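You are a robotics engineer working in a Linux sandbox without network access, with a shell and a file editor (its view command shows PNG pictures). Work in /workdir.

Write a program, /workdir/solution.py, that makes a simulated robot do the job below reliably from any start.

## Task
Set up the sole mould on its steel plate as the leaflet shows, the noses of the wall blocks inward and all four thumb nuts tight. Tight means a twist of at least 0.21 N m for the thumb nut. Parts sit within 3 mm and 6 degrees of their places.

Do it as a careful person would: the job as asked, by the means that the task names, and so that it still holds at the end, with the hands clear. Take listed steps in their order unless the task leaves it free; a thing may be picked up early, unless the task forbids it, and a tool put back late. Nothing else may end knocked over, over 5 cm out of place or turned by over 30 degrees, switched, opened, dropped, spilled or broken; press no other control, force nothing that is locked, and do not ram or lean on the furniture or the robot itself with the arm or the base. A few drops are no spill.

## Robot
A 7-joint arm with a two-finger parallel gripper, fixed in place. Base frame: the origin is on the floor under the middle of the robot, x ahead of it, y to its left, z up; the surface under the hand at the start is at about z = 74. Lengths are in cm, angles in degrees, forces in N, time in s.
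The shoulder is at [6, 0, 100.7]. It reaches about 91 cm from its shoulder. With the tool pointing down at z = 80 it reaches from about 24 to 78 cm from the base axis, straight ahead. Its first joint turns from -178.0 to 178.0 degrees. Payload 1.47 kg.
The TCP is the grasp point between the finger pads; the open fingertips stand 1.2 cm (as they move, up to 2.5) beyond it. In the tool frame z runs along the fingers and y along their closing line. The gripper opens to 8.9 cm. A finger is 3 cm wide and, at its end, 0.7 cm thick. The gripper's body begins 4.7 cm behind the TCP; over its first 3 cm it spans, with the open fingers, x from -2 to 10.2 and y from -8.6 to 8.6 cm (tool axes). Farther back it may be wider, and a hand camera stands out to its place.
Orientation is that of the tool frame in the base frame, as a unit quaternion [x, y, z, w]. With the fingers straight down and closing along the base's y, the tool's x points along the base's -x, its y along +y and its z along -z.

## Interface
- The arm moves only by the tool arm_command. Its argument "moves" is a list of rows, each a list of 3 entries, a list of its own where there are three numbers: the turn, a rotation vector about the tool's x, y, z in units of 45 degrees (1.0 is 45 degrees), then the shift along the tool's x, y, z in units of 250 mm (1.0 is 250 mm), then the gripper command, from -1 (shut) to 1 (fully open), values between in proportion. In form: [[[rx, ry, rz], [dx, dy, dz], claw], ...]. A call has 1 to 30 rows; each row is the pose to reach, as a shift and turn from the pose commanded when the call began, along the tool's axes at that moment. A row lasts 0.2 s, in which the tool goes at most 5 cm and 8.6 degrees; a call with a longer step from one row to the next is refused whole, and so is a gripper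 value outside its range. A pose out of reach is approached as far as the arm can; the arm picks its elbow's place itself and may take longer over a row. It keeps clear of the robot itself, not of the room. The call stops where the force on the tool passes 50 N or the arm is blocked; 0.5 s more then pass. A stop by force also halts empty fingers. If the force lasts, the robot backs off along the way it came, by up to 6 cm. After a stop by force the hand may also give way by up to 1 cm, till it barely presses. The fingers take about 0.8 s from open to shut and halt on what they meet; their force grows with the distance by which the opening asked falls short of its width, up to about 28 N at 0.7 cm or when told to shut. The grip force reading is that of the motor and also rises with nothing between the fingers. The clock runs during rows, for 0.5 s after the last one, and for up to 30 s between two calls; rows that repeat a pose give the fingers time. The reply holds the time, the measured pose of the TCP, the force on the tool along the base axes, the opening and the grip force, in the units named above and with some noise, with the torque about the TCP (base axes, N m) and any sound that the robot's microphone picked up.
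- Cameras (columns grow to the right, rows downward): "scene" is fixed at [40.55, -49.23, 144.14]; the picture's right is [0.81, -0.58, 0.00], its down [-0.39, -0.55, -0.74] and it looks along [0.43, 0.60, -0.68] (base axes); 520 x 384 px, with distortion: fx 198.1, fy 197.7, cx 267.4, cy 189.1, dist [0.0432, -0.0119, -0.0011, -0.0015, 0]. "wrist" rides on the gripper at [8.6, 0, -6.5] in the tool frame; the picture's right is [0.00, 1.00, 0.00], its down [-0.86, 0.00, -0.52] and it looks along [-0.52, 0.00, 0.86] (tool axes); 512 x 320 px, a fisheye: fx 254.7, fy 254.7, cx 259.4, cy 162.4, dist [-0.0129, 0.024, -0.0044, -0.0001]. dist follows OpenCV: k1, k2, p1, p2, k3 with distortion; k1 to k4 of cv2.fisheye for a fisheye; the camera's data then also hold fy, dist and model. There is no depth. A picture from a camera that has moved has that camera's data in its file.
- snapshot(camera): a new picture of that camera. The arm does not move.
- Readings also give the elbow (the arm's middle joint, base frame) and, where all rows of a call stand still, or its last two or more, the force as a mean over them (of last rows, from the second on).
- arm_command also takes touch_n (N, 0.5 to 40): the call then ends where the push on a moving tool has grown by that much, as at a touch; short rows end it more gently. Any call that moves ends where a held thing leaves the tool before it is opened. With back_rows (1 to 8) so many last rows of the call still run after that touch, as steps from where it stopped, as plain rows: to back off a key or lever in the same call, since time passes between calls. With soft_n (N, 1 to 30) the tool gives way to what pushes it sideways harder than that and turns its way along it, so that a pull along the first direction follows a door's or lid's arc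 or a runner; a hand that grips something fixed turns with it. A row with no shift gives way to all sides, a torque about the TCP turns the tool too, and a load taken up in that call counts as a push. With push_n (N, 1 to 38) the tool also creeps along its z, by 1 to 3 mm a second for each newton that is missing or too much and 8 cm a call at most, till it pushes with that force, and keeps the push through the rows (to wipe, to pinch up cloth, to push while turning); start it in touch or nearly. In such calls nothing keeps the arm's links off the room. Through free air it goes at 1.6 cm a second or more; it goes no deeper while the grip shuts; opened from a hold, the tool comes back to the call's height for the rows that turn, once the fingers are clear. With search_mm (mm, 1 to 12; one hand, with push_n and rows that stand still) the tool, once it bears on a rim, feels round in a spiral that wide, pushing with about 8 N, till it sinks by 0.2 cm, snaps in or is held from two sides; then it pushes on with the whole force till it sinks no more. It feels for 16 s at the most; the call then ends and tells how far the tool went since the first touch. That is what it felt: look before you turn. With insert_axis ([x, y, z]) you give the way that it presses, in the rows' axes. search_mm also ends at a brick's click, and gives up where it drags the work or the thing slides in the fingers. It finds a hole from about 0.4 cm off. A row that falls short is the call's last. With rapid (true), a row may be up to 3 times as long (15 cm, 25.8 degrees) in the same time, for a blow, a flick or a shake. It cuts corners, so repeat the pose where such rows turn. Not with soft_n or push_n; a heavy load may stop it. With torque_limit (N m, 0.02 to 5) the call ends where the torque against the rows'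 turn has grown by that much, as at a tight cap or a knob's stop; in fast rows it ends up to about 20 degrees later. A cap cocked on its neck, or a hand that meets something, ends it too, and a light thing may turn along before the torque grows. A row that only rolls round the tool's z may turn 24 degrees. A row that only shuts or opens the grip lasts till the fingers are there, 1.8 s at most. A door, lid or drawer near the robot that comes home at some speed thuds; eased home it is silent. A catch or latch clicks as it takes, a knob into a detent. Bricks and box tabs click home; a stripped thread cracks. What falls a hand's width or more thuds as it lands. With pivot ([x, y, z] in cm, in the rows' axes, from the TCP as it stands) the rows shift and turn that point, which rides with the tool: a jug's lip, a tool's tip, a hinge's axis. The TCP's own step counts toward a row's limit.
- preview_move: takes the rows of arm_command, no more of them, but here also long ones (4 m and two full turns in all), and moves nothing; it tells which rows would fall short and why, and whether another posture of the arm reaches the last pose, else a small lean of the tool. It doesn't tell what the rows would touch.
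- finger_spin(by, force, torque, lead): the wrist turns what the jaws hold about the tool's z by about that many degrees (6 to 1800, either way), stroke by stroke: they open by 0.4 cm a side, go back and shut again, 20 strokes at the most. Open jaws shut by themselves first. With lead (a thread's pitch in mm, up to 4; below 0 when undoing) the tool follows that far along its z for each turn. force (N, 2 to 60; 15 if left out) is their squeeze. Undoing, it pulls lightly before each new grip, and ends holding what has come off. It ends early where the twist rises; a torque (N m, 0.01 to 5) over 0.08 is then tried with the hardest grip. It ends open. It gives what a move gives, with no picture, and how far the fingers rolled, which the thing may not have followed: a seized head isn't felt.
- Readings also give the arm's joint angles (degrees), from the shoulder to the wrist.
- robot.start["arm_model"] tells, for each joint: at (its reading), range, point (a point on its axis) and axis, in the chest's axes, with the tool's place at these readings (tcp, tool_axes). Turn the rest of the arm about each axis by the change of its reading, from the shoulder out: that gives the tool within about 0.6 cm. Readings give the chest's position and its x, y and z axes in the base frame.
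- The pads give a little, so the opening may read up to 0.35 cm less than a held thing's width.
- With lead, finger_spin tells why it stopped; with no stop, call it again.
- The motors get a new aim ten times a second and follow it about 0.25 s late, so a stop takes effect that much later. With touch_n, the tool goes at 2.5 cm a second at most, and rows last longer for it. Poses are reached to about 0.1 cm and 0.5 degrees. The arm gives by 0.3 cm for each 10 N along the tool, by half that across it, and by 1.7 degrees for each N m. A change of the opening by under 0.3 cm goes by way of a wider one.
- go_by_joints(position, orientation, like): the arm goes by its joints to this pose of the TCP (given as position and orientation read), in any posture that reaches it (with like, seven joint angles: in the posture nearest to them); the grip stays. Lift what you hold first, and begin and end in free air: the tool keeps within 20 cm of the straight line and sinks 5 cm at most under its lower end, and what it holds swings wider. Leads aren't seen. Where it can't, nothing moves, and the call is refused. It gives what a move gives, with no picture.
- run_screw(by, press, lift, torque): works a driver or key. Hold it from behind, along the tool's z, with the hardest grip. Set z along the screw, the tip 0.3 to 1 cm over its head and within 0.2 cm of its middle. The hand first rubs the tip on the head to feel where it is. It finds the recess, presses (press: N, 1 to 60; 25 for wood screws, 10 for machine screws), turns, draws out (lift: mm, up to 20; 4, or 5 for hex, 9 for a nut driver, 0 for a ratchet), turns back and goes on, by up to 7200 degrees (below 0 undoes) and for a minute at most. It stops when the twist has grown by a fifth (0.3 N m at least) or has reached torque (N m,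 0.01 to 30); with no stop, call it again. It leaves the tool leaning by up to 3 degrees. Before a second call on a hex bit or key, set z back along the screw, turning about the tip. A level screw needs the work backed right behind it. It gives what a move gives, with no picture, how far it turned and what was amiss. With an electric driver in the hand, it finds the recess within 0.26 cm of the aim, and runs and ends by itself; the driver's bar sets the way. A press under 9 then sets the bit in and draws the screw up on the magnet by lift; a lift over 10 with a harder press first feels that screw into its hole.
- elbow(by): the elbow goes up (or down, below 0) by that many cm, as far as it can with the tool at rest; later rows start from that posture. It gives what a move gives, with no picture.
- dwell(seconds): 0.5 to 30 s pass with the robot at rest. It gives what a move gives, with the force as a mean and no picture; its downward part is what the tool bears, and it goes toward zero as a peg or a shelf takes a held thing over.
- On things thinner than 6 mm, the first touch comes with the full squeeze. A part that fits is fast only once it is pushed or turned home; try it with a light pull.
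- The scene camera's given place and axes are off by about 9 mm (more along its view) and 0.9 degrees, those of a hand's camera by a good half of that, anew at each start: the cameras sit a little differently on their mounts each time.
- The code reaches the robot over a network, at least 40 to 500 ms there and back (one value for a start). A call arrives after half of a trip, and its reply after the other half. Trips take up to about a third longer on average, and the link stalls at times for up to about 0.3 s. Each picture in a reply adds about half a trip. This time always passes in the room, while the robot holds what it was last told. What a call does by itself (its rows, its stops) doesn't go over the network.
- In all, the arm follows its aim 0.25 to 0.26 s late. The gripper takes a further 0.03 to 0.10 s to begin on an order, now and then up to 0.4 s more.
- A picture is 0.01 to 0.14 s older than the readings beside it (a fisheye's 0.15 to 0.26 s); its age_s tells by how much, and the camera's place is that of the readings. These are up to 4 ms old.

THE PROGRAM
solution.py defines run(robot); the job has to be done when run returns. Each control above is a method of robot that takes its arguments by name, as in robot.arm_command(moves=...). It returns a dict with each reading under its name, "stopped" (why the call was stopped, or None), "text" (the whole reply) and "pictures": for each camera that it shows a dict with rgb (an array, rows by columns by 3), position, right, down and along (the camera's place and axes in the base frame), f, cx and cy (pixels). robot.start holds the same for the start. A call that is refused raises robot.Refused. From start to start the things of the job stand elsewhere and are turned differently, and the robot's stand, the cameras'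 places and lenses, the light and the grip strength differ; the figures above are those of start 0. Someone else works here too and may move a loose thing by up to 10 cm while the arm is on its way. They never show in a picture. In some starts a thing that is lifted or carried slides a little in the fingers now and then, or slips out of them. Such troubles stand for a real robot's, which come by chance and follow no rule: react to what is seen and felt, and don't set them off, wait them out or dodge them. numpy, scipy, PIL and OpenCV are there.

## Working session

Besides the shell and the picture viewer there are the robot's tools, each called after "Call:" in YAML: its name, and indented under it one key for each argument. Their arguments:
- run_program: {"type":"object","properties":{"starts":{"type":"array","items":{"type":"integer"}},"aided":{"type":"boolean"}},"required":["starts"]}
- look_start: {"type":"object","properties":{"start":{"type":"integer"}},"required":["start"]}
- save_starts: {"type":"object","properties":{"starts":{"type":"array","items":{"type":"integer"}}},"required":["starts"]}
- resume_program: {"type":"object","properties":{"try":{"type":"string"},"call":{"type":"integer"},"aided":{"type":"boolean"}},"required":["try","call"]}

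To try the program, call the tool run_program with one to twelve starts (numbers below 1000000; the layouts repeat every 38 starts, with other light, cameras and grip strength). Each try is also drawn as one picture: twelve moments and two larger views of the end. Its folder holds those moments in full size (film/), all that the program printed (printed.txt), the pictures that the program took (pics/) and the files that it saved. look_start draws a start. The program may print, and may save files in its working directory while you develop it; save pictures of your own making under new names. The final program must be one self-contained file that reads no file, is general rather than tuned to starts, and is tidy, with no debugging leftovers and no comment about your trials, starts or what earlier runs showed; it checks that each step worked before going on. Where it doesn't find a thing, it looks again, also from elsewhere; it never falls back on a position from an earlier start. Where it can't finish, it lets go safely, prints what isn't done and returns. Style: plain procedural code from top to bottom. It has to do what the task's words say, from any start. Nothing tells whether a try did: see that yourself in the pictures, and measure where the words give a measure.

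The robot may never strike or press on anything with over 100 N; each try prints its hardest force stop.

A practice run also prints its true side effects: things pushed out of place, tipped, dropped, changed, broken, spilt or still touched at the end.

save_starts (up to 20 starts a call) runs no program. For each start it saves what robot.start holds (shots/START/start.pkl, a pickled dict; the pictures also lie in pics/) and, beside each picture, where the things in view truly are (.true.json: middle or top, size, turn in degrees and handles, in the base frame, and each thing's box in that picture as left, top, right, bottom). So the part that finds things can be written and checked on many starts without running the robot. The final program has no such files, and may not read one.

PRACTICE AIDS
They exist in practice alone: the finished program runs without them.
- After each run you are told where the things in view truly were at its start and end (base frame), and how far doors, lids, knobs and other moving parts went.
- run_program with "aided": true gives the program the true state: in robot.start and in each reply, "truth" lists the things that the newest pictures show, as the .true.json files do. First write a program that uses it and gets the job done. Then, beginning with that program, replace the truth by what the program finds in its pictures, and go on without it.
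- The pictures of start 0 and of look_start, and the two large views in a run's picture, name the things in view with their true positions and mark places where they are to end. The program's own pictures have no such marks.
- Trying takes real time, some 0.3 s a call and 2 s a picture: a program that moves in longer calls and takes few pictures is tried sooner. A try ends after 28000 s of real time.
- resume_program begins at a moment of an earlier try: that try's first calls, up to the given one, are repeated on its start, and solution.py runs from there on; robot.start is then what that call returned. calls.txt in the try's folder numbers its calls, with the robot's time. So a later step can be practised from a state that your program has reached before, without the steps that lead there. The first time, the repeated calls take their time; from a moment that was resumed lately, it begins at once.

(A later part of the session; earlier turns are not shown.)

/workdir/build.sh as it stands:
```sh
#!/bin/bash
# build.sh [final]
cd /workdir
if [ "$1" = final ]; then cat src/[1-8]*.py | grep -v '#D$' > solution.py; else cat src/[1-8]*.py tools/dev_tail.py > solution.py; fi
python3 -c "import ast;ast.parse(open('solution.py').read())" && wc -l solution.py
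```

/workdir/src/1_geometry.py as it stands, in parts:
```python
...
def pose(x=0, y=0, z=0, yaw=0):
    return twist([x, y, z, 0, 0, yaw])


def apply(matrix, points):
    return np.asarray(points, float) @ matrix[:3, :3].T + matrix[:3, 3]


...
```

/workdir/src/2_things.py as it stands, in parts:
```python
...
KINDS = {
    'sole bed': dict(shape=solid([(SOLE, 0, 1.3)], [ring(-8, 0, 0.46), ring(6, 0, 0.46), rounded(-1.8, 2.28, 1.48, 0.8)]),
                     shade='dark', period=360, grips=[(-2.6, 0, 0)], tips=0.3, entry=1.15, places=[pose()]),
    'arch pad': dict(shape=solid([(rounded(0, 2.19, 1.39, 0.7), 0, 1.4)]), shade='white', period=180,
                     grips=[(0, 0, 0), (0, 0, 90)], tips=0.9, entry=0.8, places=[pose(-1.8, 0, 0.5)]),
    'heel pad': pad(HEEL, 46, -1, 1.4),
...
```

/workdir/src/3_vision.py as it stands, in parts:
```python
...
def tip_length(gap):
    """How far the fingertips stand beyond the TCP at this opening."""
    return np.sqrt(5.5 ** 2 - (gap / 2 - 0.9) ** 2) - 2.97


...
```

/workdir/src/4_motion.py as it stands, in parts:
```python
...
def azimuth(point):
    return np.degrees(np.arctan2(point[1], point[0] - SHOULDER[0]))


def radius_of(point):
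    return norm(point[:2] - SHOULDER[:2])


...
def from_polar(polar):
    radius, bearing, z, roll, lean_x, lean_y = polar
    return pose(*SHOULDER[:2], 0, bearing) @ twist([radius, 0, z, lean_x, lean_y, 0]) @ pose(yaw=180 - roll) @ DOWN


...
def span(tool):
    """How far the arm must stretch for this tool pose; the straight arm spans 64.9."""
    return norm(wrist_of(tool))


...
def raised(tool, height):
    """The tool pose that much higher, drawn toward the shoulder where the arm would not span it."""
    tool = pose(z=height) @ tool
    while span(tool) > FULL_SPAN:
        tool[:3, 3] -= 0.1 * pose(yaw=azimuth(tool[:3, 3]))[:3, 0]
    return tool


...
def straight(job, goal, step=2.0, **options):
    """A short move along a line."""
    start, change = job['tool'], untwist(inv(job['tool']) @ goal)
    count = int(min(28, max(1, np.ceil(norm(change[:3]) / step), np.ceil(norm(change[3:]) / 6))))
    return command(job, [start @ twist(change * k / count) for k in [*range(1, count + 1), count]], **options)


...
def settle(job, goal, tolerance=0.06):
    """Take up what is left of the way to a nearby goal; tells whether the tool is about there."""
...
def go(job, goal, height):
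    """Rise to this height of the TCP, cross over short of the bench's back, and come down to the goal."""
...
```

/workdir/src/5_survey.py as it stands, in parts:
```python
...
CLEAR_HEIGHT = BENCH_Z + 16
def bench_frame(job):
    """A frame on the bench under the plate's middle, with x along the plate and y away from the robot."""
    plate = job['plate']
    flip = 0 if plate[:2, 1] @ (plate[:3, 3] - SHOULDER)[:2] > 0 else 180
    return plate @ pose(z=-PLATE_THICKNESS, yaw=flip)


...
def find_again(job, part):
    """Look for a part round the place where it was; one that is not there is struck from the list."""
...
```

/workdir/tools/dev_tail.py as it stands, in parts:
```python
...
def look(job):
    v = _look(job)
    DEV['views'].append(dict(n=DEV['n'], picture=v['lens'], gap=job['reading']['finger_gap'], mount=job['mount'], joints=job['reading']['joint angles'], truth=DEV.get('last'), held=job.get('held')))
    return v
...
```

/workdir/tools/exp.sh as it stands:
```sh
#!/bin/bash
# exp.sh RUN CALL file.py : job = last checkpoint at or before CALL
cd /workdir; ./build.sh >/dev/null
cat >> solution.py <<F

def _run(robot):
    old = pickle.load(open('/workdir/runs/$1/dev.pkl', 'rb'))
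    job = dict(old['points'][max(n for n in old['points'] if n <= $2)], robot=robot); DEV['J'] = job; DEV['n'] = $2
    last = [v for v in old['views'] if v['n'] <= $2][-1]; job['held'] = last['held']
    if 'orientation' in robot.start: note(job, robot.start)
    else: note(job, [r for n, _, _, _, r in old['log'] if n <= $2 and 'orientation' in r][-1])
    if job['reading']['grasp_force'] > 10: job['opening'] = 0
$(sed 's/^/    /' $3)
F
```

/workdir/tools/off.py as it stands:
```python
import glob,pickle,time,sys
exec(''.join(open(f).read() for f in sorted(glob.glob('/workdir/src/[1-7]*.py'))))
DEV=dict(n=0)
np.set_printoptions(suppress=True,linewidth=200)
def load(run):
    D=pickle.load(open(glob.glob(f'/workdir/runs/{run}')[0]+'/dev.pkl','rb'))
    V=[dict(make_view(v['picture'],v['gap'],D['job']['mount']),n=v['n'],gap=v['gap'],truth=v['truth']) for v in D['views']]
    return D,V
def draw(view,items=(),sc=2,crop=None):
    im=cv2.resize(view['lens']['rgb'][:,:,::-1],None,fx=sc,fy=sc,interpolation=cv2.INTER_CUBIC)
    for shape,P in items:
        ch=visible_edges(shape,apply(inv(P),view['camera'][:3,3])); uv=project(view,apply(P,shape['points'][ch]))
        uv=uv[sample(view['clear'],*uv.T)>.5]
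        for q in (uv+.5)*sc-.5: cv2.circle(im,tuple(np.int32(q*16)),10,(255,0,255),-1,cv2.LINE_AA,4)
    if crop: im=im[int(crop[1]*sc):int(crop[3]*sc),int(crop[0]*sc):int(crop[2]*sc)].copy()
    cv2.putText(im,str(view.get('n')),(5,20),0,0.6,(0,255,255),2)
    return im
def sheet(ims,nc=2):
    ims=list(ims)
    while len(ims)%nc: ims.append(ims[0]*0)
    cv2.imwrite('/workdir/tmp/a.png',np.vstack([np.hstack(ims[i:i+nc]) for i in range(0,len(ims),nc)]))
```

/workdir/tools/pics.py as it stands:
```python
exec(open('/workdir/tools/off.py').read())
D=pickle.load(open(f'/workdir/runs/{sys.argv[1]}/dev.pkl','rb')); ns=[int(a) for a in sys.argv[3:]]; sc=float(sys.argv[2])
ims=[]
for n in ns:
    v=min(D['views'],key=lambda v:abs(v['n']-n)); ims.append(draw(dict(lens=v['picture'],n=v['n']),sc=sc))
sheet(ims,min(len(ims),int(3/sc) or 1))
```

Call:
run_program:
  starts: [2,5,16]

```text
start 2: the program ran to its end; ended at 229 s after 130 calls; force stops 0; side effects: none; picture: runs/012_start2/film.png
truly, at the start (base frame, cm): mould plate middle [47.9, 35.3, 77.1], turned 136.0 degrees; sole bed middle [39.6, 19.1, 74.6], turned 133.0 degrees; arch pad middle [51.6, 50.4, 74.7], turned -44.0 degrees; heel pad middle [11.5, 63.8, 75.4], turned 106.0 degrees; toe pad middle [83.3, 28.9, 75.4], turned 177.0 degrees; red wall block middle [87.9, 10.9, 75.4], turned -45.0 degrees; blue wall block middle [55.0, -0.4, 75.4], turned 30.0 degrees; green wall block middle [63.0, 6.4, 75.4], turned 54.0 degrees; slotted cover middle [62.3, 17.3, 75.4], turned 51.0 degrees; red wall block middle [27.2, 31.6, 75.4], turned -178.0 degrees; blue wall block middle [31.7, 63.1, 75.4], turned -100.0 degrees; green wall block middle [17.3, 48.3, 75.4], turned 112.0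 degrees; slotted cover middle [29.7, 49.8, 75.4], turned 49.0 degrees; thumb nut middle [0.2, 52.3, 74.7], turned 172.0 degrees; thumb nut middle [25.4, 54.5, 74.7], turned -136.0 degrees; thumb nut middle [75.9, 11.6, 74.7], turned 76.0 degrees
truly, at the end (base frame, cm): mould plate middle [47.9, 35.3, 77.1], turned 136.0 degrees; sole bed middle [47.9, 35.3, 76.0], turned 136.0 degrees; arch pad middle [49.2, 34.1, 76.6], turned 136.0 degrees; heel pad middle [56.3, 27.2, 76.8], turned 137.0 degrees; toe pad middle [83.3, 28.9, 75.4], turned 177.0 degrees; red wall block middle [87.9, 10.9, 75.4], turned -45.0 degrees; blue wall block middle [55.0, -0.4, 75.4], turned 30.0 degrees; green wall block middle [63.0, 6.4, 75.4], turned 54.0 degrees; slotted cover middle [62.3, 17.3, 75.4], turned 51.0 degrees; red wall block middle [27.2, 31.6, 75.4], turned -178.0 degrees; blue wall block middle [31.7, 63.1, 75.4], turned -100.0 degrees; green wall block middle [17.3, 48.3, 75.4], turned 112.0 degrees; slotted cover middle [29.7, 49.8, 75.4], turned 49.0 degrees; thumb nut middle [0.2, 52.3, 74.7], turned 172.0 degrees; thumb nut middle [25.4, 54.5, 74.7], turned -136.0 degrees; thumb nut middle [75.9, 11.6, 74.7], turned 76.0 degrees
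EXC GiveUp('the toe pad cannot be gripped where it lies')
real 298 s, cpu 80 s, 130 calls

start 5: the program ran to its end; ended at 255 s after 121 calls; force stops 0; side effects: none; picture: runs/012_start5/film.png
truly, at the start (base frame, cm): mould plate middle [53.2, 44.6, 77.1], turned 125.0 degrees; sole bed middle [42.5, 28.7, 74.6], turned 136.0 degrees; arch pad middle [7.5, 73.7, 74.7], turned -86.0 degrees; heel pad middle [29.2, 72.4, 75.4], turned -138.0 degrees; toe pad middle [84.0, 27.2, 75.4], turned -138.0 degrees; red wall block middle [76.5, 6.6, 75.4], turned 21.0 degrees; blue wall block middle [67.2, -2.1, 75.4], turned 143.0 degrees; green wall block middle [65.0, 4.5, 75.4], turned -49.0 degrees; slotted cover middle [62.5, 18.7, 75.4], turned 47.0 degrees; red wall block middle [17.3, 60.0, 75.4], turned -115.0 degrees; blue wall block middle [12.9, 53.1, 75.4], turned 46.0 degrees; green wall block middle [6.0, 63.6, 75.4], turned 164.0 degrees; slotted cover middle [32.5, 59.7, 75.4], turned 45.0 degrees; thumb nut middle [33.1, 41.8, 74.7], turned -38.0 degrees; thumb nut middle [27.0, 45.1, 74.7], turned -35.0 degrees; thumb nut middle [59.9, 1.1, 74.7], turned 171.0 degrees
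truly, at the end (base frame, cm): mould plate middle [53.2, 44.6, 77.1], turned 125.0 degrees; sole bed middle [53.1, 44.7, 76.0], turned 125.0 degrees; arch pad middle [54.2, 43.2, 76.9], turned -57.0 degrees; heel pad middle [59.9, 34.9, 76.8], turned 125.0 degrees; toe pad middle [84.0, 27.2, 75.4], turned -138.0 degrees; red wall block middle [76.5, 6.6, 75.4], turned 21.0 degrees; blue wall block middle [67.2, -2.1, 75.4], turned 143.0 degrees; green wall block middle [65.0, 4.5, 75.4], turned -49.0 degrees; slotted cover middle [62.5, 18.7, 75.4], turned 47.0 degrees; red wall block middle [17.3, 60.0, 75.4], turned -115.0 degrees; blue wall block middle [12.9, 53.1, 75.4], turned 46.0 degrees; green wall block middle [6.0, 63.6, 75.4], turned 164.0 degrees; slotted cover middle [32.5, 59.7, 75.4], turned 45.0 degrees; thumb nut middle [33.1, 41.8, 74.7], turned -38.0 degrees; thumb nut middle [27.0, 45.1, 74.7], turned -35.0 degrees; thumb nut middle [59.9, 1.1, 74.7], turned 171.0 degrees
EXC GiveUp('the toe pad cannot be gripped where it lies')
real 305 s, cpu 75 s, 121 calls

start 16: the program ran to its end; ended at 1429 s after 466 calls; force stops 0; side effects: none; picture: runs/012_start16/film.png
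truly, at the start (base frame, cm): mould plate middle [54.7, -17.7, 77.1], turned 95.0 degrees; sole bed middle [31.5, -28.6, 74.6], turned 95.0 degrees; arch pad middle [29.7, 17.6, 74.7], turned 26.0 degrees; heel pad middle [48.3, 19.8, 75.4], turned -19.0 degrees; toe pad middle [62.7, -60.2, 75.4], turned 173.0 degrees; red wall block middle [45.6, -69.7, 75.4], turned -153.0 degrees; blue wall block middle [44.9, -50.5, 75.4], turned -68.0 degrees; green wall block middle [31.4, -44.2, 75.4], turned 0.0 degrees; slotted cover middle [48.1, -39.3, 75.4], turned 0.0 degrees; red wall block middle [61.7, 17.6, 75.4], turned -123.0 degrees; blue wall block middle [73.2, 10.6, 75.4], turned 177.0 degrees; green wall block middle [37.4, 23.3, 75.4], turned -81.0 degrees; slotted cover middle [40.9, 6.9, 75.4], turned -14.0 degrees; thumb nut middle [38.5, 14.9, 74.7], turned 26.0 degrees; thumb nut middle [29.3, 31.6, 74.7], turned -40.0 degrees; thumb nut middle [55.8, -46.7, 74.7], turned 138.0 degrees
truly, at the end (base frame, cm): mould plate middle [54.7, -17.7, 77.1], turned 95.0 degrees; sole bed middle [54.7, -17.6, 76.0], turned 95.0 degrees; arch pad middle [54.9, -19.4, 76.6], turned -85.0 degrees; heel pad middle [55.8, -29.4, 76.8], turned 95.0 degrees; toe pad middle [53.6, -6.0, 76.8], turned 95.0 degrees; red wall block middle [61.1, -21.6, 76.8], turned -84.0 degrees; blue wall block middle [48.6, -18.2, 76.8], turned 94.0 degrees; green wall block middle [60.7, -12.5, 76.8], turned -83.0 degrees; slotted cover middle [47.6, -18.3, 78.6], turned -85.0 degrees; red wall block middle [48.9, -22.8, 76.8], turned 94.0 degrees; blue wall block middle [60.7, -17.0, 76.8], turned -85.0 degrees; green wall block middle [47.8, -13.6, 76.8], turned 97.0 degrees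; slotted cover middle [61.7, -17.1, 78.6], turned -85.0 degrees; thumb nut middle [46.9, -9.5, 79.8], turned -29.0 degrees; thumb nut middle [62.5, -25.8, 79.8], turned -138.0 degrees; thumb nut middle [49.1, -27.6, 80.3], turned -84.0 degrees
real 2217 s, cpu 122 s, 466 calls
```

```bash
cd /workdir; for s in 2 5 16; do echo == $s; grep -v "measure\|untwine\|held \[\|at grasp" runs/012_start$s/log.txt | cut -c1-170 | head -70; done
```

```text
== 2
PLATE [ 47.4  34.   75.4   0.    0.  136. ] 0.59190226
PLATE [ 47.85  35.34  75.44   0.     0.   136.05] 0.64042854 [np.float64(0.74), np.float64(0.62)] [ 0.05 -0.26 -0.98  0.05 -0.3   0.27]
MISSING {}
sole bed [39.6 19.1] r 38.7 (0, 0, 0) 0.1 direct 40
   gap 5.51 5.22 22.5 [0.3, -0.2, -0.3]
   hold [-0.   -0.01  0.   -0.   -0.    0.04] 0.65 [ 0.   -0.01  0.04  0.01 -0.03  0.01] 0.64 54 5.51 -0.8
   hover [-0.01 -0.04  1.39 -0.12 -0.29 -0.2 ]
   down [-0.1  -0.04  0.01  0.01  0.01  0.16] [1.5, 0.0, 2.3] 57
arch pad [51.5 50.3] r 67.8 (1, 180, 18) 16.6 fetch 59
   FIND arch pad [([51.5, 50.4], 0.86, 0.97), ([63.7, 55.2], 0.35, 0.49)]
arch pad [51.5 50.4] r 67.9 (1, 0, 18) 16.6 fetch 69
   gap 4.41 4.38 22.9 [0.1, 0.2, -0.5]
   hold [-0.13 -0.   -0.   -0.    0.    0.04] 0.37 [-0.7  -0.    0.35 -0.02  5.88  0.1 ] 0.85 83 4.41 -0.3
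   set down [ 0.03 -0.05 -0.34 -0.07 -0.37 -0.17]
arch pad [22.6 63.2] r 65.3 (0, 180, 0) 0.2 direct 87
   gap 2.79 2.78 23.2 [0.1, 0.3, 0.0]
   hold [-0.04 -0.    0.    0.    0.   -0.07] 0.6 [-0.32 -0.    0.02  0.02  3.18 -0.02] 0.95 103 2.79 0.0
   hover [ 0.05 -0.06  1.   -0.13 -0.15 -0.08]
   down [-0.02 -0.06  0.75 -0.16 -0.41 -0.23] [-1.0, -0.4, 0.4] 107
   search [-0.01  0.05  0.04 -0.07 -1.24 -0.34] [-0.7, 0.6, 0.3] 108 stopped in row 3: it sank and bears again, or is held from two sides; the commanded pose i
heel pad [11.5 63.8] r 64.0 (0, 0, 0) 0.0 direct 110
   gap 4.5 4.51 22.5 [-0.8, -0.2, 1.2]
   hold [-0.04  0.01  0.    0.   -0.   -0.5 ] 0.51 [-0.09  0.01  0.05  0.05  0.75 -0.44] 0.63 124 4.5 -2.0
   hover [-0.02  0.01  2.48  0.15  0.11 -0.27]
   down [ 0.01 -0.05  0.01 -0.    0.05  0.24] [2.0, 0.2, 0.7] 128
Traceback (most recent call last):
  File "solution.py", line 1108, in run
    try: _run(Spy(robot))
         ~~~~^^^^^^^^^^^^
  File "solution.py", line 1070, in run
    fit_part(job, name, job['plate'] @ place)
    ~~~~~~~~^^^^^^^^^^^^^^^^^^^^^^^^^^^^^^^^^
  File "solution.py", line 1028, in fit_part
    raise GiveUp(f'the {name} cannot be gripped where it lies')
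<run_path>.GiveUp: the toe pad cannot be gripped where it lies
== 5
PLATE [ 53.5  44.9  75.4   0.    0.  124. ] 0.82020307
PLATE [ 53.25  44.59  75.38   0.     0.   124.62] 0.83455646 [np.float64(0.83), np.float64(0.71)] [-0.73  0.48  1.11  0.27  0.02  0.45]
MISSING {}
sole bed [42.6 28.7] r 46.5 (0, 0, 0) 0.2 direct 41
   gap 5.46 5.22 27.3 [0.7, -0.2, 0.5]
   hold [ 0.   -0.    0.    0.   -0.    0.04] 0.58 [ 0.02 -0.    0.01  0.03 -0.17  0.05] 0.61 54 5.46 -2.1
   hover [ 0.    0.03  1.33  0.12 -0.2  -0.19]
   down [-0.04  0.05  0.01  0.01  0.   -0.03] [2.0, -0.3, 1.2] 56
arch pad [ 7.6 73.7] r 73.7 (0, 180, 6) 1.9 direct 58
   gap 2.8 2.78 27.7 [-0.8, -0.8, 0.1]
   hold [-0.13  0.01  0.   -0.   -0.    0.07] 0.55 [-0.05  0.01  0.51 -0.08 -7.42 -0.  ] 0.82 74 2.8 -0.1
   hover [-0.03  0.04  0.99  0.03  0.27 -0.23]
   down [-0.04  0.05  0.06 -0.22 -0.25 -0.31] [-0.9, -2.0, 4.3] 78
heel pad [29.3 72.4] r 76.1 (1, 0, 0) 15.0 fetch 80
   gap 2.01 1.92 27.9 [-0.8, -0.9, 2.3]
   hold [ 0.   -0.01  0.    0.    0.    0.32] 0.67 [ 0.01 -0.01 -0.02 -0.14  0.08  0.24] 0.67 96 1.96 -1.1
   set down [-0.01 -0.1  -0.    0.04  0.03  0.03]
heel pad [38.2 31.2] r 44.8 (0, 0, 0) 0.0 direct 99
   gap 4.5 4.51 28.0 [-0.1, -0.3, 0.6]
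   hold [-0.03  0.02  0.    0.   -0.   -0.46] 0.61 [-0.08  0.02  0.   -0.07  0.74 -0.21] 0.65 115 4.5 -1.4
   hover [-0.04  0.    2.51 -0.42 -0.16  0.2 ]
   down [-0.04 -0.01 -0.03 -0.03 -0.04 -0.16] [-1.8, -1.3, 3.9] 119
Traceback (most recent call last):
  File "solution.py", line 1108, in run
    try: _run(Spy(robot))
         ~~~~^^^^^^^^^^^^
  File "solution.py", line 1070, in run
    fit_part(job, name, job['plate'] @ place)
    ~~~~~~~~^^^^^^^^^^^^^^^^^^^^^^^^^^^^^^^^^
  File "solution.py", line 1028, in fit_part
    raise GiveUp(f'the {name} cannot be gripped where it lies')
<run_path>.GiveUp: the toe pad cannot be gripped where it lies
== 16
PLATE [ 54.4 -16.8  75.4   0.    0.   96. ] 0.53594244
PLATE [ 54.72 -17.71  75.34   0.     0.    95.21] 0.8527106 [np.float64(0.8), np.float64(0.67)] [ 1.01 -0.29  0.1   0.23 -0.03  0.06]
MISSING {}
sole bed [ 31.5 -28.7] r 38.4 (0, 0, 0) 0.0 direct 40
   gap 5.49 5.22 27.4 [-0.5, -0.1, 0.0]
   hold [-0.   -0.    0.   -0.   -0.    0.05] 0.61 [-0.   -0.01  0.08  0.09  0.22  0.08] 0.62 53 5.49 -1.9
   hover [0.05 0.02 1.34 0.25 0.23 0.11]
   down [-0.07  0.04  0.03 -0.1  -0.4  -0.05] [1.4, -1.0, 1.8] 57
arch pad [29.7 17.5] r 29.4 (0, 180, 0) 0.0 direct 59
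   gap 2.84 2.78 27.6 [-1.0, -0.9, 0.5]
   hold [-0.03 -0.   -0.    0.    0.   -0.03] 0.44 [-0.35 -0.    0.07  0.03  2.64  0.03] 0.75 74 2.84 -0.5
   hover [-0.05  0.06  1.04  0.06  0.13 -0.06]
   down [ 0.02  0.    0.8  -0.22 -0.59 -0.13] [0.1, -0.2, 0.8] 78
   search [-0.14 -0.11 -0.05  0.19 -0.69  0.02] [-0.8, 0.1, 0.5] 79 stopped in row 3: it sank and bears again, or is held from two sides; the commanded pose i
heel pad [48.3 19.8] r 46.7 (0, 0, 0) 0.7 direct 81
   gap 4.48 4.51 28.1 [0.1, 0.6, -0.1]
   hold [-0.  -0.   0.  -0.  -0.  -0.1] 0.61 [-0.04 -0.01  0.05  0.03  0.58 -0.08] 0.71 95 4.48 -1.2
   hover [-0.02 -0.05  2.55  0.02  0.12  0.  ]
   down [-0.03 -0.08 -0.01 -0.21  0.02  0.01] [1.7, -1.0, 2.6] 97
toe pad [ 62.8 -60.3] r 82.8 (2, 0, 42) 17.9 fetch 99
   gap 2.48 2.2 28.2 [1.2, -1.8, 0.7]
   hold [-0.05  0.    0.   -0.    0.   -0.01] 0.1 [ 0.37  0.   -0.32 -0.08 -2.23 -0.08] 0.15 116 2.18 -2.1
   set down [-0.02 -0.06  0.9  -0.24 -0.05  0.04]
toe pad [ 38.2 -56.9] r 65.4 (0, 0, 0) 0.0 direct 119
   FIND toe pad [([31.2, -57.8], 0.56, 0.85)]
toe pad [ 31.2 -57.8] r 63.1 (0, 0, 0) 0.0 direct 129
   gap 4.73 4.68 27.7 [-0.3, 1.5, 0.7]
   hold [ 0.02  0.01 -0.    0.    0.    0.28] 0.57 [-0.02  0.    0.02 -0.11  0.9   0.09] 0.64 144 4.73 -1.5
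   hover [-0.04  0.08  2.52 -0.03 -0.1  -0.43]
   down [-0.09 -0.06 -0.02 -0.02  0.01  0.26] [1.0, 1.0, 1.0] 148
red wall block [61.7 17.5] r 58.4 (0, 0, 0) 1.2 direct 150
   gap 5.31 5.3 27.9 [-0.7, 0.4, -0.5]
   hold [-0.01 -0.    0.   -0.   -0.    0.08] 0.7 [-0.01 -0.    0.01  0.02 -0.3   0.02] 0.71 166 5.31 0.3
   hover [-0.05  0.    1.9   0.23  0.11  0.24]
   down [-0.05 -0.04  0.73 -0.02  0.04  0.32] [-0.7, 1.0, 1.4] 170
   search [ 0.02 -0.13 -0.   -0.2  -0.27  0.81] [-0.2, -0.8, 0.4] 171 stopped in row 3: it sank and bears again, or is held from two sides; the commanded pose i
red wall block [ 45.6 -69.7] r 80.2 (1, 180, 24) 14.0 fetch 173
   gap 3.98 3.96 27.6 [-0.1, -0.1, -0.5]
   hold [-0.01  0.   -0.    0.   -0.    0.03] 0.71 [-0.11  0.    0.11 -0.04  0.61 -0.02] 0.79 189 3.98 -0.8
   set down [-0.07 -0.06 -0.01 -0.14  0.15 -0.18]
red wall block [ 38.2 -56.9] r 65.4 (0, 0, 0) 0.0 direct 193
   gap 5.26 5.3 27.5 [-0.3, 0.4, -0.3]
   hold [-0.01 -0.    0.   -0.   -0.   -0.01] 0.75 [-0.31 -0.01  0.29 -0.01 -1.68  0.29] 0.78 208 5.26 -0.9
   hover [ 0.02  0.05  1.93  0.1  -0.3  -0.07]
   down [ 0.01  0.03  1.32  0.19 -0.22 -0.07] [-0.2, -0.2, 0.1] 212
   search [-0.14  0.02  0.03  0.03 -0.05  1.38] [-0.5, 0.2, 1.2] 213 stopped in row 3: it sank and bears again, or is held from two sides; the commanded pose i
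blue wall block [ 44.9 -50.7] r 63.9 (0, 0, 0) 0.4 direct 215
   gap 5.41 5.4 28.3 [-0.3, -0.1, 0.2]
   hold [-0.   -0.    0.   -0.    0.   -0.07] 0.65 [-0.02 -0.    0.02  0.01  0.2   0.02] 0.75 232 5.41 -0.4
   hover [-0.04 -0.02  1.95  0.1  -0.09  0.35]
   down [ 0.   -0.08  0.02 -0.22 -0.07 -0.05] [-1.4, 3.5, 6.0] 235
blue wall block [73.3 10.5] r 68.1 (0, 180, 0) 6.5 direct 237
   gap 5.43 5.4 27.5 [-0.5, 0.2, 3.0]
   hold [ 0.03  0.    0.    0.   -0.   -0.07] 0.62 [-0.13  0.    0.29 -0.09 -1.62  0.13] 0.68 256 5.43 -0.7
   hover [-0.04 -0.04  1.98 -0.15  0.17  0.17]
   down [-0.01  0.02 -0.    0.09  0.24  0.01] [-0.1, 0.6, 3.7] 258
green wall block [37.4 23.3] r 39.1 (0, 180, 0) 0.1 direct 260
   gap 4.61 4.6 28.0 [-0.6, -1.2, 2.5]
   hold [-0.    0.   -0.   -0.    0.    0.01] 0.59 [-0.13  0.01  0.1  -0.07  0.38  0.06] 0.75 277 4.61 -1.2
   hover [-0.01 -0.02  1.97 -0.15  0.16 -0.02]
   down [ 0.01 -0.03  1.32 -0.32  0.01 -0.09] [-0.3, -0.4, -0.9] 279
   search [ 0.02 -0.06 -0.02  0.   -0.   -0.09] [-0.9, 0.2, -0.4] 280 stopped in row 3: it sank and bears again, or is held from two sides; the commanded pose i
green wall block [ 31.5 -44.3] r 51.2 (0, 0, 0) 0.1 direct 282
   gap 4.61 4.6 27.1 [0.6, -0.5, 0.3]
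   hold [ 0.01  0.    0.   -0.    0.    0.01] 0.55 [-0.01  0.    0.01 -0.    0.56 -0.05] 0.55 298 4.61 -0.4
   hover [ 0.02 -0.09  2.08 -0.06  0.31 -0.18]
   down [-0.    0.02  0.74 -0.07 -0.18 -0.35] [-0.6, 0.3, 1.6] 302
   search [-0.06  0.    0.02 -0.06  0.15 -1.81] [-0.7, 0.7, 0.5] 303 stopped in row 3: it sank and bears again, or is held from two sides; the commanded pose i
slotted cover [ 48.1 -39.3] r 57.6 (0, 180, 0) 0.0 direct 305
   gap 3.19 3.16 28.2 [1.2, 0.4, -1.1]
```

```bash
cd /workdir && sed -n '/^slotted cover/,$p' runs/012_start16/log.txt | grep -v "measure \[\|untwine\|held \[\|at grasp\|  gap " | cut -c1-330; python3 tools/pics.py 012_start16 1.5 112 116 121 466
```

```text
slotted cover [ 48.1 -39.3] r 57.6 (0, 180, 0) 0.0 direct 305
   hold [ 0.   -0.    0.    0.    0.    0.02] 0.92 [ 0.   -0.    0.01 -0.   -0.09 -0.  ] 0.92 320 3.19 -0.8
   hover [-0.03 -0.04  2.19 -0.02 -0.07 -0.01]
   down [ 0.03  0.02  0.04 -0.02 -0.07 -0.01] [-0.2, 0.2, 4.1] 323
slotted cover [41.   6.8] r 35.6 (0, 180, 0) 0.0 direct 325
   hold [-0.   -0.    0.    0.   -0.    0.03] 0.92 [ 0.01 -0.01  0.13  0.1  -1.29 -0.11] 0.91 340 3.19 -1.1
   hover [-0.01 -0.02  2.22  0.02 -0.07 -0.03]
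   down [ 0.01  0.02  0.   -0.14 -0.06 -0.03] [-1.5, 0.0, 3.3] 343
thumb nut [ 55.8 -46.8] r 68.4 (3, 180, 0) 0.0 direct 345
   hold [-0.01 -0.    0.    0.    0.    0.  ] 0.64 [-0.13 -0.01  0.07  0.04  1.79  0.  ] 0.78 361 2.81 -0.1
   hover [ 0.01  0.03  1.48 -0.3  -0.11 -0.  ]
   down [-0.    0.01  1.11 -0.41 -0.06 -0.  ] [-0.3, 0.2, -0.2] 365
   spin [ -0.08  -0.01   1.42   0.33  -0.91 169.33] 366 None | mean force: [0.03, 0.07, 0.02] / fingers rolled: 1090.0 / strokes: 7
   spin [ -0.04  -0.1    1.49  -0.22  -0.46 168.86] 367 None | mean force: [0.13, 0.05, 0.22] / fingers rolled: 900.0 / strokes: 6
   spin [ -0.19  -0.03   1.43  -0.92  -1.54 178.09] 368 None | mean force: [0.1, 0.15, -0.07] / fingers rolled: 890.0 / strokes: 6
   spin [ -0.05   0.06   1.57  -0.67  -1.84 177.22] 369 None | mean force: [-0.07, 0.13, 0.02] / fingers rolled: 900.0 / strokes: 6
thumb nut [38.6 14.8] r 35.8 (7, 180, 0) 0.0 direct 371
   hold [-0. -0. -0.  0. -0.  0.] 0.54 [-0.1  -0.    0.04  0.02  2.22  0.  ] 0.77 388 2.77 0.0
   hover [-0.03  0.03  1.36 -0.22  0.13  0.32]
   down [ 0.02 -0.04  0.67  0.05 -0.27 -0.13] [0.7, -0.6, 0.6] 391
   spin [   0.02   -0.14    0.29   -0.24   -2.69 -160.78] 392 None | mean force: [0.26, 0.0, 0.0] / fingers rolled: 1060.0 / strokes: 7
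   spin [  -0.06   -0.08   -0.1    -0.97   -2.6  -160.66] 393 None | mean force: [-0.18, -0.28, 0.14] / fingers rolled: 900.0 / strokes: 6
   spin [-0.04 -0.12 -0.13 -2.25  0.16  3.83] 394 the twist at the wrist rose to the torque asked for | mean force: [-0.08, 0.37, 0.03] / fingers rolled: 248.0 / strokes: 4 / stopped: the twist at the wrist rose to the torque asked for
thumb nut [29.4 31.5] r 39.2 (9, 180, 0) 0.0 direct 396
   hold [ 0. -0.  0.  0.  0.  0.] 0.59 [-0.1  -0.    0.04  0.01  2.01  0.  ] 0.84 410 2.8 -0.4
   hover [-0.06 -0.05  1.44 -0.13 -0.05  0.25]
   down [ 0.05 -0.06  0.73  0.03 -0.02  0.03] [0.3, -0.3, 0.2] 414
   spin [ -0.01  -0.13   0.25  -0.86   3.32 179.47] 415 None | mean force: [0.07, -0.18, -0.14] / fingers rolled: 1080.0 / strokes: 7
   spin [ -0.    -0.09  -0.09  -0.82   3.71 179.21] 416 None | mean force: [-0.19, 0.08, -0.16] / fingers rolled: 900.0 / strokes: 6
   spin [  0.03  -0.08  -0.14  -1.64  -1.47 -44.75] 417 the twist at the wrist rose to the torque asked for | mean force: [0.09, -0.07, -0.13] / fingers rolled: 212.0 / strokes: 4 / stopped: the twist at the wrist rose to the torque asked for
thumb nut [ 50.3 -57.1] r 72.3 (2, 180, 6) 12.4 fetch 419
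   hold [-0.02 -0.    0.    0.    0.    0.  ] 0.5 [-0.19 -0.    0.05  0.01  2.9   0.  ] 0.69 436 2.78 -0.2
   set down [-0.05 -0.05 -0.01  0.16  0.03  0.  ]
thumb nut [ 47.7 -51. ] r 65.9 (2, 180, 0) 0.0 direct 439
   hold [-0. -0. -0.  0. -0.  0.] 0.67 [-0.1  -0.    0.04  0.03  1.85  0.01] 0.81 454 2.71 -1.1
   hover [ 0.01  0.05  1.44  0.19 -0.06 -0.14]
   down [-0.02 -0.03  0.7  -0.09 -0.26 -0.03] [0.8, 0.2, 1.1] 457
   spin [ -0.07   0.05   0.32   0.25  -0.66 169.64] 458 None | mean force: [-0.17, 0.34, 0.11] / fingers rolled: 1090.0 / strokes: 7
   spin [ -0.07   0.01  -0.01  -1.5   -0.22 169.17] 459 None | mean force: [-0.23, 0.01, -0.11] / fingers rolled: 900.0 / strokes: 6
   spin [  -0.03    0.05   -0.09    1.27   -0.23 -144.33] 460 the twist at the wrist rose to the torque asked for | mean force: [-0.11, -0.16, -0.07] / fingers rolled: 148.0 / strokes: 3 / stopped: the twist at the wrist rose to the torque asked for
```

View /workdir/tmp/a.png

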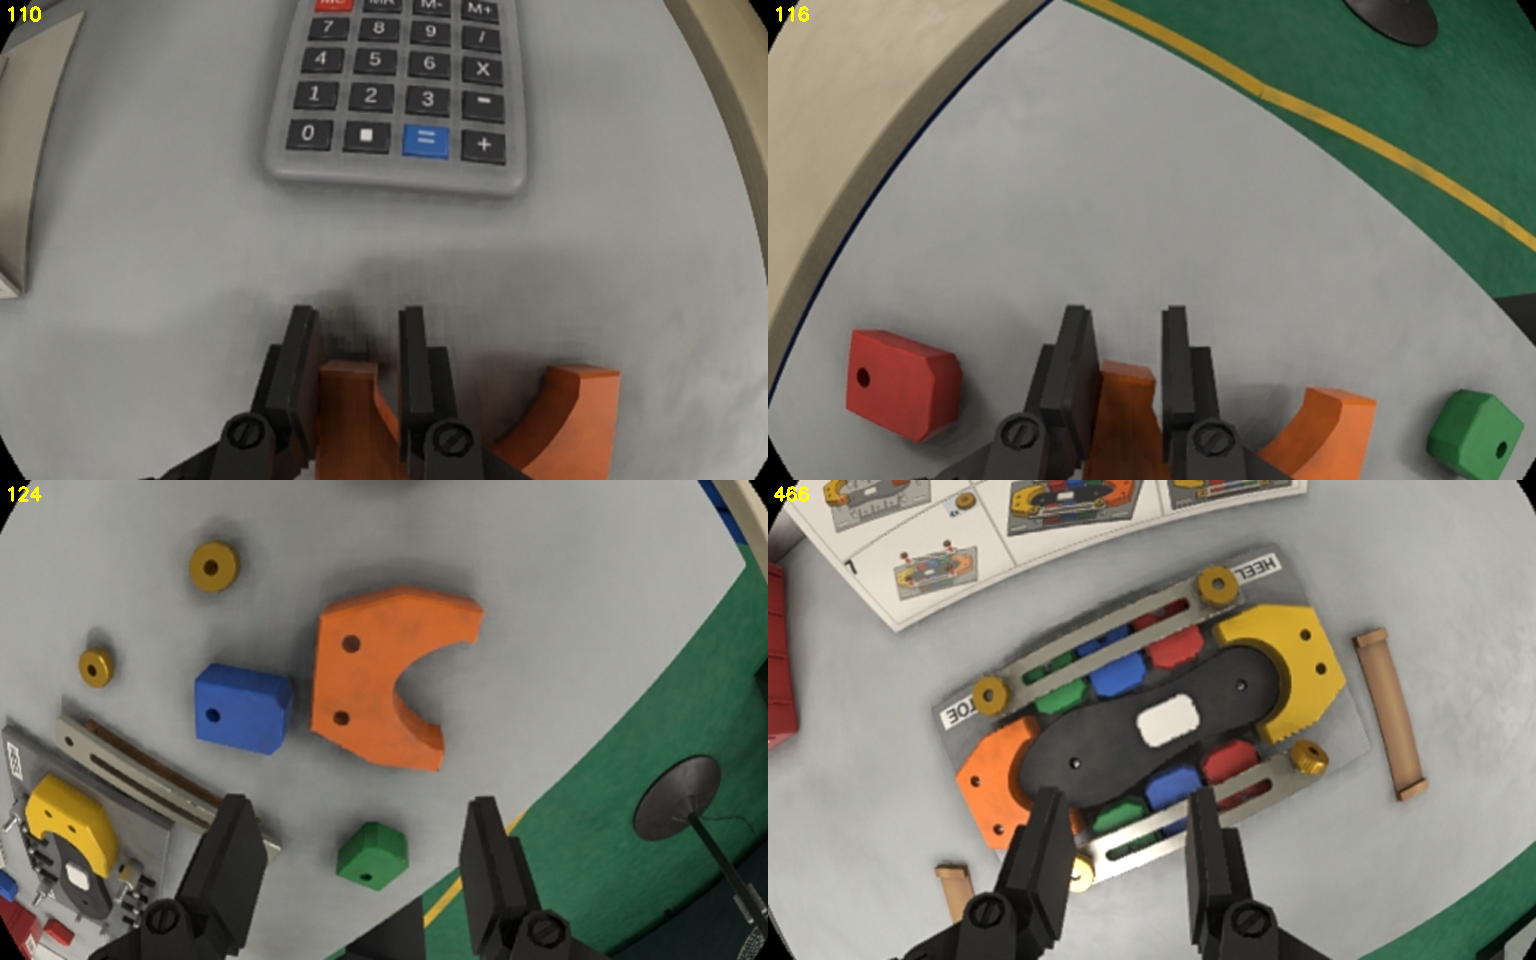

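```bash
cd /workdir
python3 - <<'E'
import pickle,numpy as np,collections
D=pickle.load(open('/workdir/runs/012_start16/dev.pkl','rb'))
t0=0;acc=collections.Counter();cnt=collections.Counter()
for n,name,kw,rows,r in D['log']:
    if 't' not in r: continue
    k=name+' '+','.join(kw if name=='arm_command' else '')+(' long' if rows>8 and not kw else '')
    acc[k]+=r['t']-t0;cnt[k]+=1;t0=r['t']
for k in acc: print(k,cnt[k],round(acc[k]))
E
cat > tmp/e2.py <<'E'
part = [p for p in job['loose'] if p['name'] == 'toe pad'][0]
job['held'] = None
c = part['pose'][:3, 3]; r, az = radius_of(c), azimuth(c)
job['opening'] = 0
def at(rr, z, lean):
    tool = from_polar([rr, az, 0, 0, 0, -lean]); tool[:3, 3] += np.r_[tool[:2, 3], z] - apply(tool, [1.5, 0, tip_length(0)]) * 1
    tool = from_polar([rr, az, z, 0, 0, -lean]); return pose(*(tool[:3, 3] - apply(tool, [-1.5, 0, tip_length(0)]))) @ tool
top = c[2] + 2.8
for lean in range(10, 50, 2):
    if span(at(r - 1.5, top, lean)) < 63.5: break
print('lean', lean, r)
go(job, at(r - 1.5, top + 1.5, lean), CLEAR_HEIGHT); settle(job, at(r - 1.5, top + 1.5, lean), 0.15)
look(job)
straight(job, at(r - 1.5, top - 1.5, lean), step=0.2, touch_n=4)
print('touch', apply(job['tool'], [-1.5, 0, tip_length(0)]) - [0, 0, top], job['reading']['wrist_force'], job['reading']['stopped'])
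look(job)
straight(job, pose(z=-0.2) @ job['tool'])
print('press', apply(job['tool'], [-1.5, 0, tip_length(0)]) - [0, 0, top], job['reading']['wrist_force'])
for k in range(3):
    straight(job, pose(*(-3.5 * pose(yaw=az)[:3, 0])) @ job['tool'], step=0.5)
    print('drag', apply(job['tool'], [-1.5, 0, tip_length(0)]) - [0, 0, top], job['reading']['wrist_force'])
    look(job)
straight(job, raised(job['tool'], 6))
find_again(job, part)
E
tools/exp.sh 012_start2 130 tmp/e2.py
```

```text
arm_command  long 53 234
arm_command  249 367
go_by_joints  10 15
arm_command touch_n 26 56
arm_command soft_n,touch_n 12 35
arm_command push_n,search_mm 5 24
finger_spin  13 698
```

Call:
resume_program:
  try: "012_start2"
  call: 130

```text
start 2: the program ran to its end; ended at 250 s after 19 calls; force stops 0; side effects: none; picture: runs/013_start2/film.png
truly, at the start (base frame, cm): mould plate middle [47.9, 35.3, 77.1], turned 136.0 degrees; sole bed middle [39.6, 19.1, 74.6], turned 133.0 degrees; arch pad middle [51.6, 50.4, 74.7], turned -44.0 degrees; heel pad middle [11.5, 63.8, 75.4], turned 106.0 degrees; toe pad middle [83.3, 28.9, 75.4], turned 177.0 degrees; red wall block middle [87.9, 10.9, 75.4], turned -45.0 degrees; blue wall block middle [55.0, -0.4, 75.4], turned 30.0 degrees; green wall block middle [63.0, 6.4, 75.4], turned 54.0 degrees; slotted cover middle [62.3, 17.3, 75.4], turned 51.0 degrees; red wall block middle [27.2, 31.6, 75.4], turned -178.0 degrees; blue wall block middle [31.7, 63.1, 75.4], turned -100.0 degrees; green wall block middle [17.3, 48.3, 75.4], turned 112.0 degrees; slotted cover middle [29.7, 49.8, 75.4], turned 49.0 degrees; thumb nut middle [0.2, 52.3, 74.7], turned 172.0 degrees; thumb nut middle [25.4,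 54.5, 74.7], turned -136.0 degrees; thumb nut middle [75.9, 11.6, 74.7], turned 76.0 degrees
truly, at the end (base frame, cm): mould plate middle [47.9, 35.3, 77.1], turned 136.0 degrees; sole bed middle [47.8, 35.3, 76.0], turned 136.0 degrees; arch pad middle [49.1, 34.0, 76.6], turned 136.0 degrees; heel pad middle [56.2, 27.3, 77.7], turned 136.0 degrees; toe pad middle [83.3, 28.9, 75.4], turned 176.0 degrees; red wall block middle [87.9, 10.9, 75.4], turned -45.0 degrees; blue wall block middle [55.0, -0.4, 75.4], turned 30.0 degrees; green wall block middle [63.0, 6.4, 75.4], turned 54.0 degrees; slotted cover middle [62.3, 17.3, 75.4], turned 51.0 degrees; red wall block middle [27.2, 31.6, 75.4], turned -178.0 degrees; blue wall block middle [31.7, 63.1, 75.4], turned -100.0 degrees; green wall block middle [17.3, 48.3, 75.4], turned 112.0 degrees; slotted cover middle [29.7, 49.8, 75.4], turned 49.0 degrees; thumb nut middle [0.2, 52.3, 74.7], turned 172.0 degrees; thumb nut middle [25.4, 54.5, 74.7], turned -136.0 degrees; thumb nut middle [75.9, 11.6, 74.7], turned 76.0 degrees
real 28 s, cpu 3 s, 149 calls
```

```bash
cd /workdir && cat runs/013_start2/log.txt | cut -c1-200; python3 tools/pics.py 013_start2 1 137 139 142 144 146 152
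```

```text
lean 28 82.48392989892746
   untwine [ 31.  61. -23.  47.  25.  47.  -9.] [21. 61.  0. 47.  0. 45.  0.] [20. 59.  2. 48. -2. 44.  1.] 133
touch [81.87191282 28.52714251 -0.04825276] [1.1, 0.2, 0.7] stopped in row 11: the force on the tool changed by as much as was asked; the commanded pose now lies on the row's line, as far along as the
press [81.88191282 28.52714251 -0.05825276] [-0.3, -0.4, 3.2]
drag [78.56790694 27.2714417  -0.39921993] [-0.6, -0.5, -0.9]
drag [75.24790694 26.0914417  -0.30921993] [0.2, -0.1, 0.8]
drag [71.99790694 24.8114417  -0.34921993] [0.3, 0.5, 0.6]
   FIND toe pad [([83.2, 29.0], 0.78, 0.75)]
```

View /workdir/tmp/a.png

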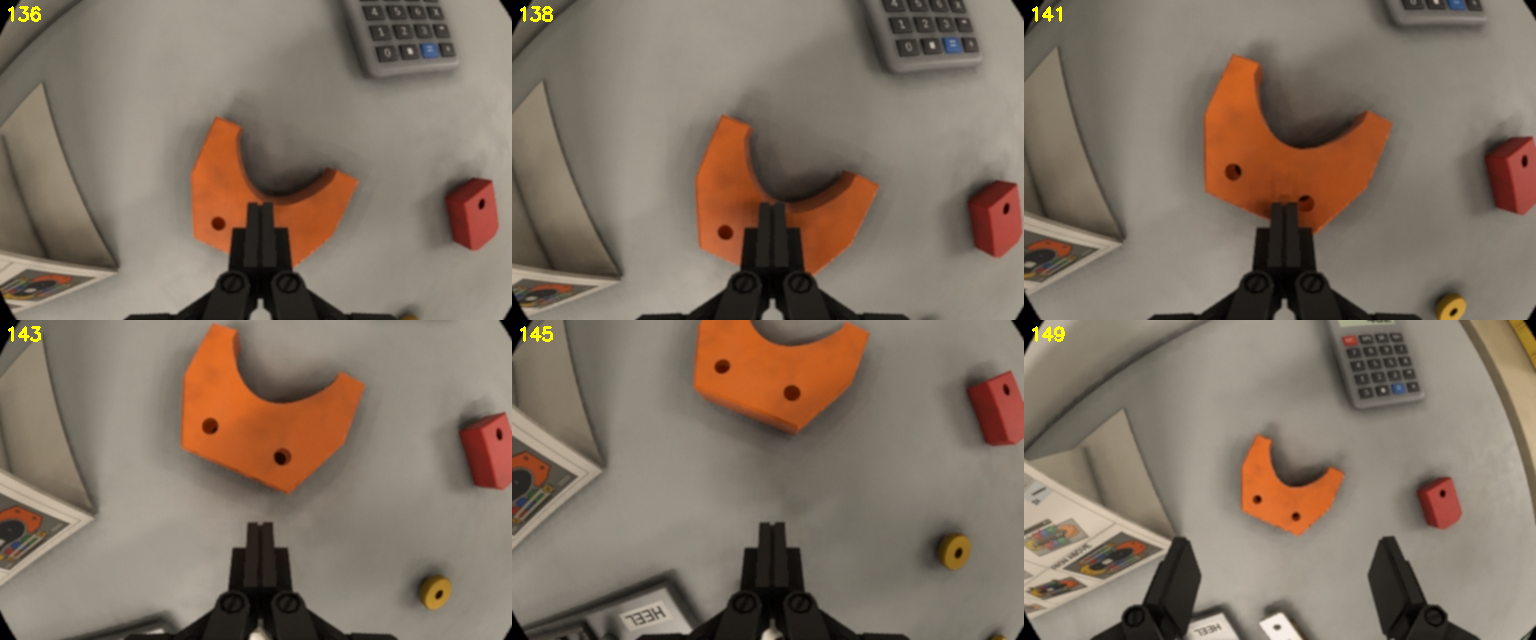

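```bash
cd /workdir && cat > tmp/t8.py <<'E'
exec(open('/workdir/tools/off.py').read())
D,V=load('012_start16'); B={v['n']:v for v in V}; L={v['n']:v for v in D['views']}
ims=[]
for n,name in [(74,'arch pad'),(388,'thumb nut'),(166,'red wall block'),(277,'green wall block'),(320,'slotted cover'),(53,'sole bed')]:
    v=B[n]; P=v['tool']@L[n]['held']
    im=draw(v,[(KINDS[name]['shape'],P)],sc=3,crop=(160,80,330,300)); ims.append(im)
sheet(ims,3)
# leaflet slope
job=D['job']; T=apply(inv(bench_frame(job)),job['tall']); T=T[np.abs(T[:,0])<28]
c=T.mean(0); u,s,vt=np.linalg.svd(T-c); print(len(T),vt[2],s,T.min(0),T.max(0))
E
python3 tmp/t8.py
```

```text
320 [ 0.10306434  0.8577294  -0.50366459] [177.32051617  88.37746129   7.4389867 ] [-16.70256651  15.46182642   2.05783434] [21.41287588 27.96205598 17.05783434]
```

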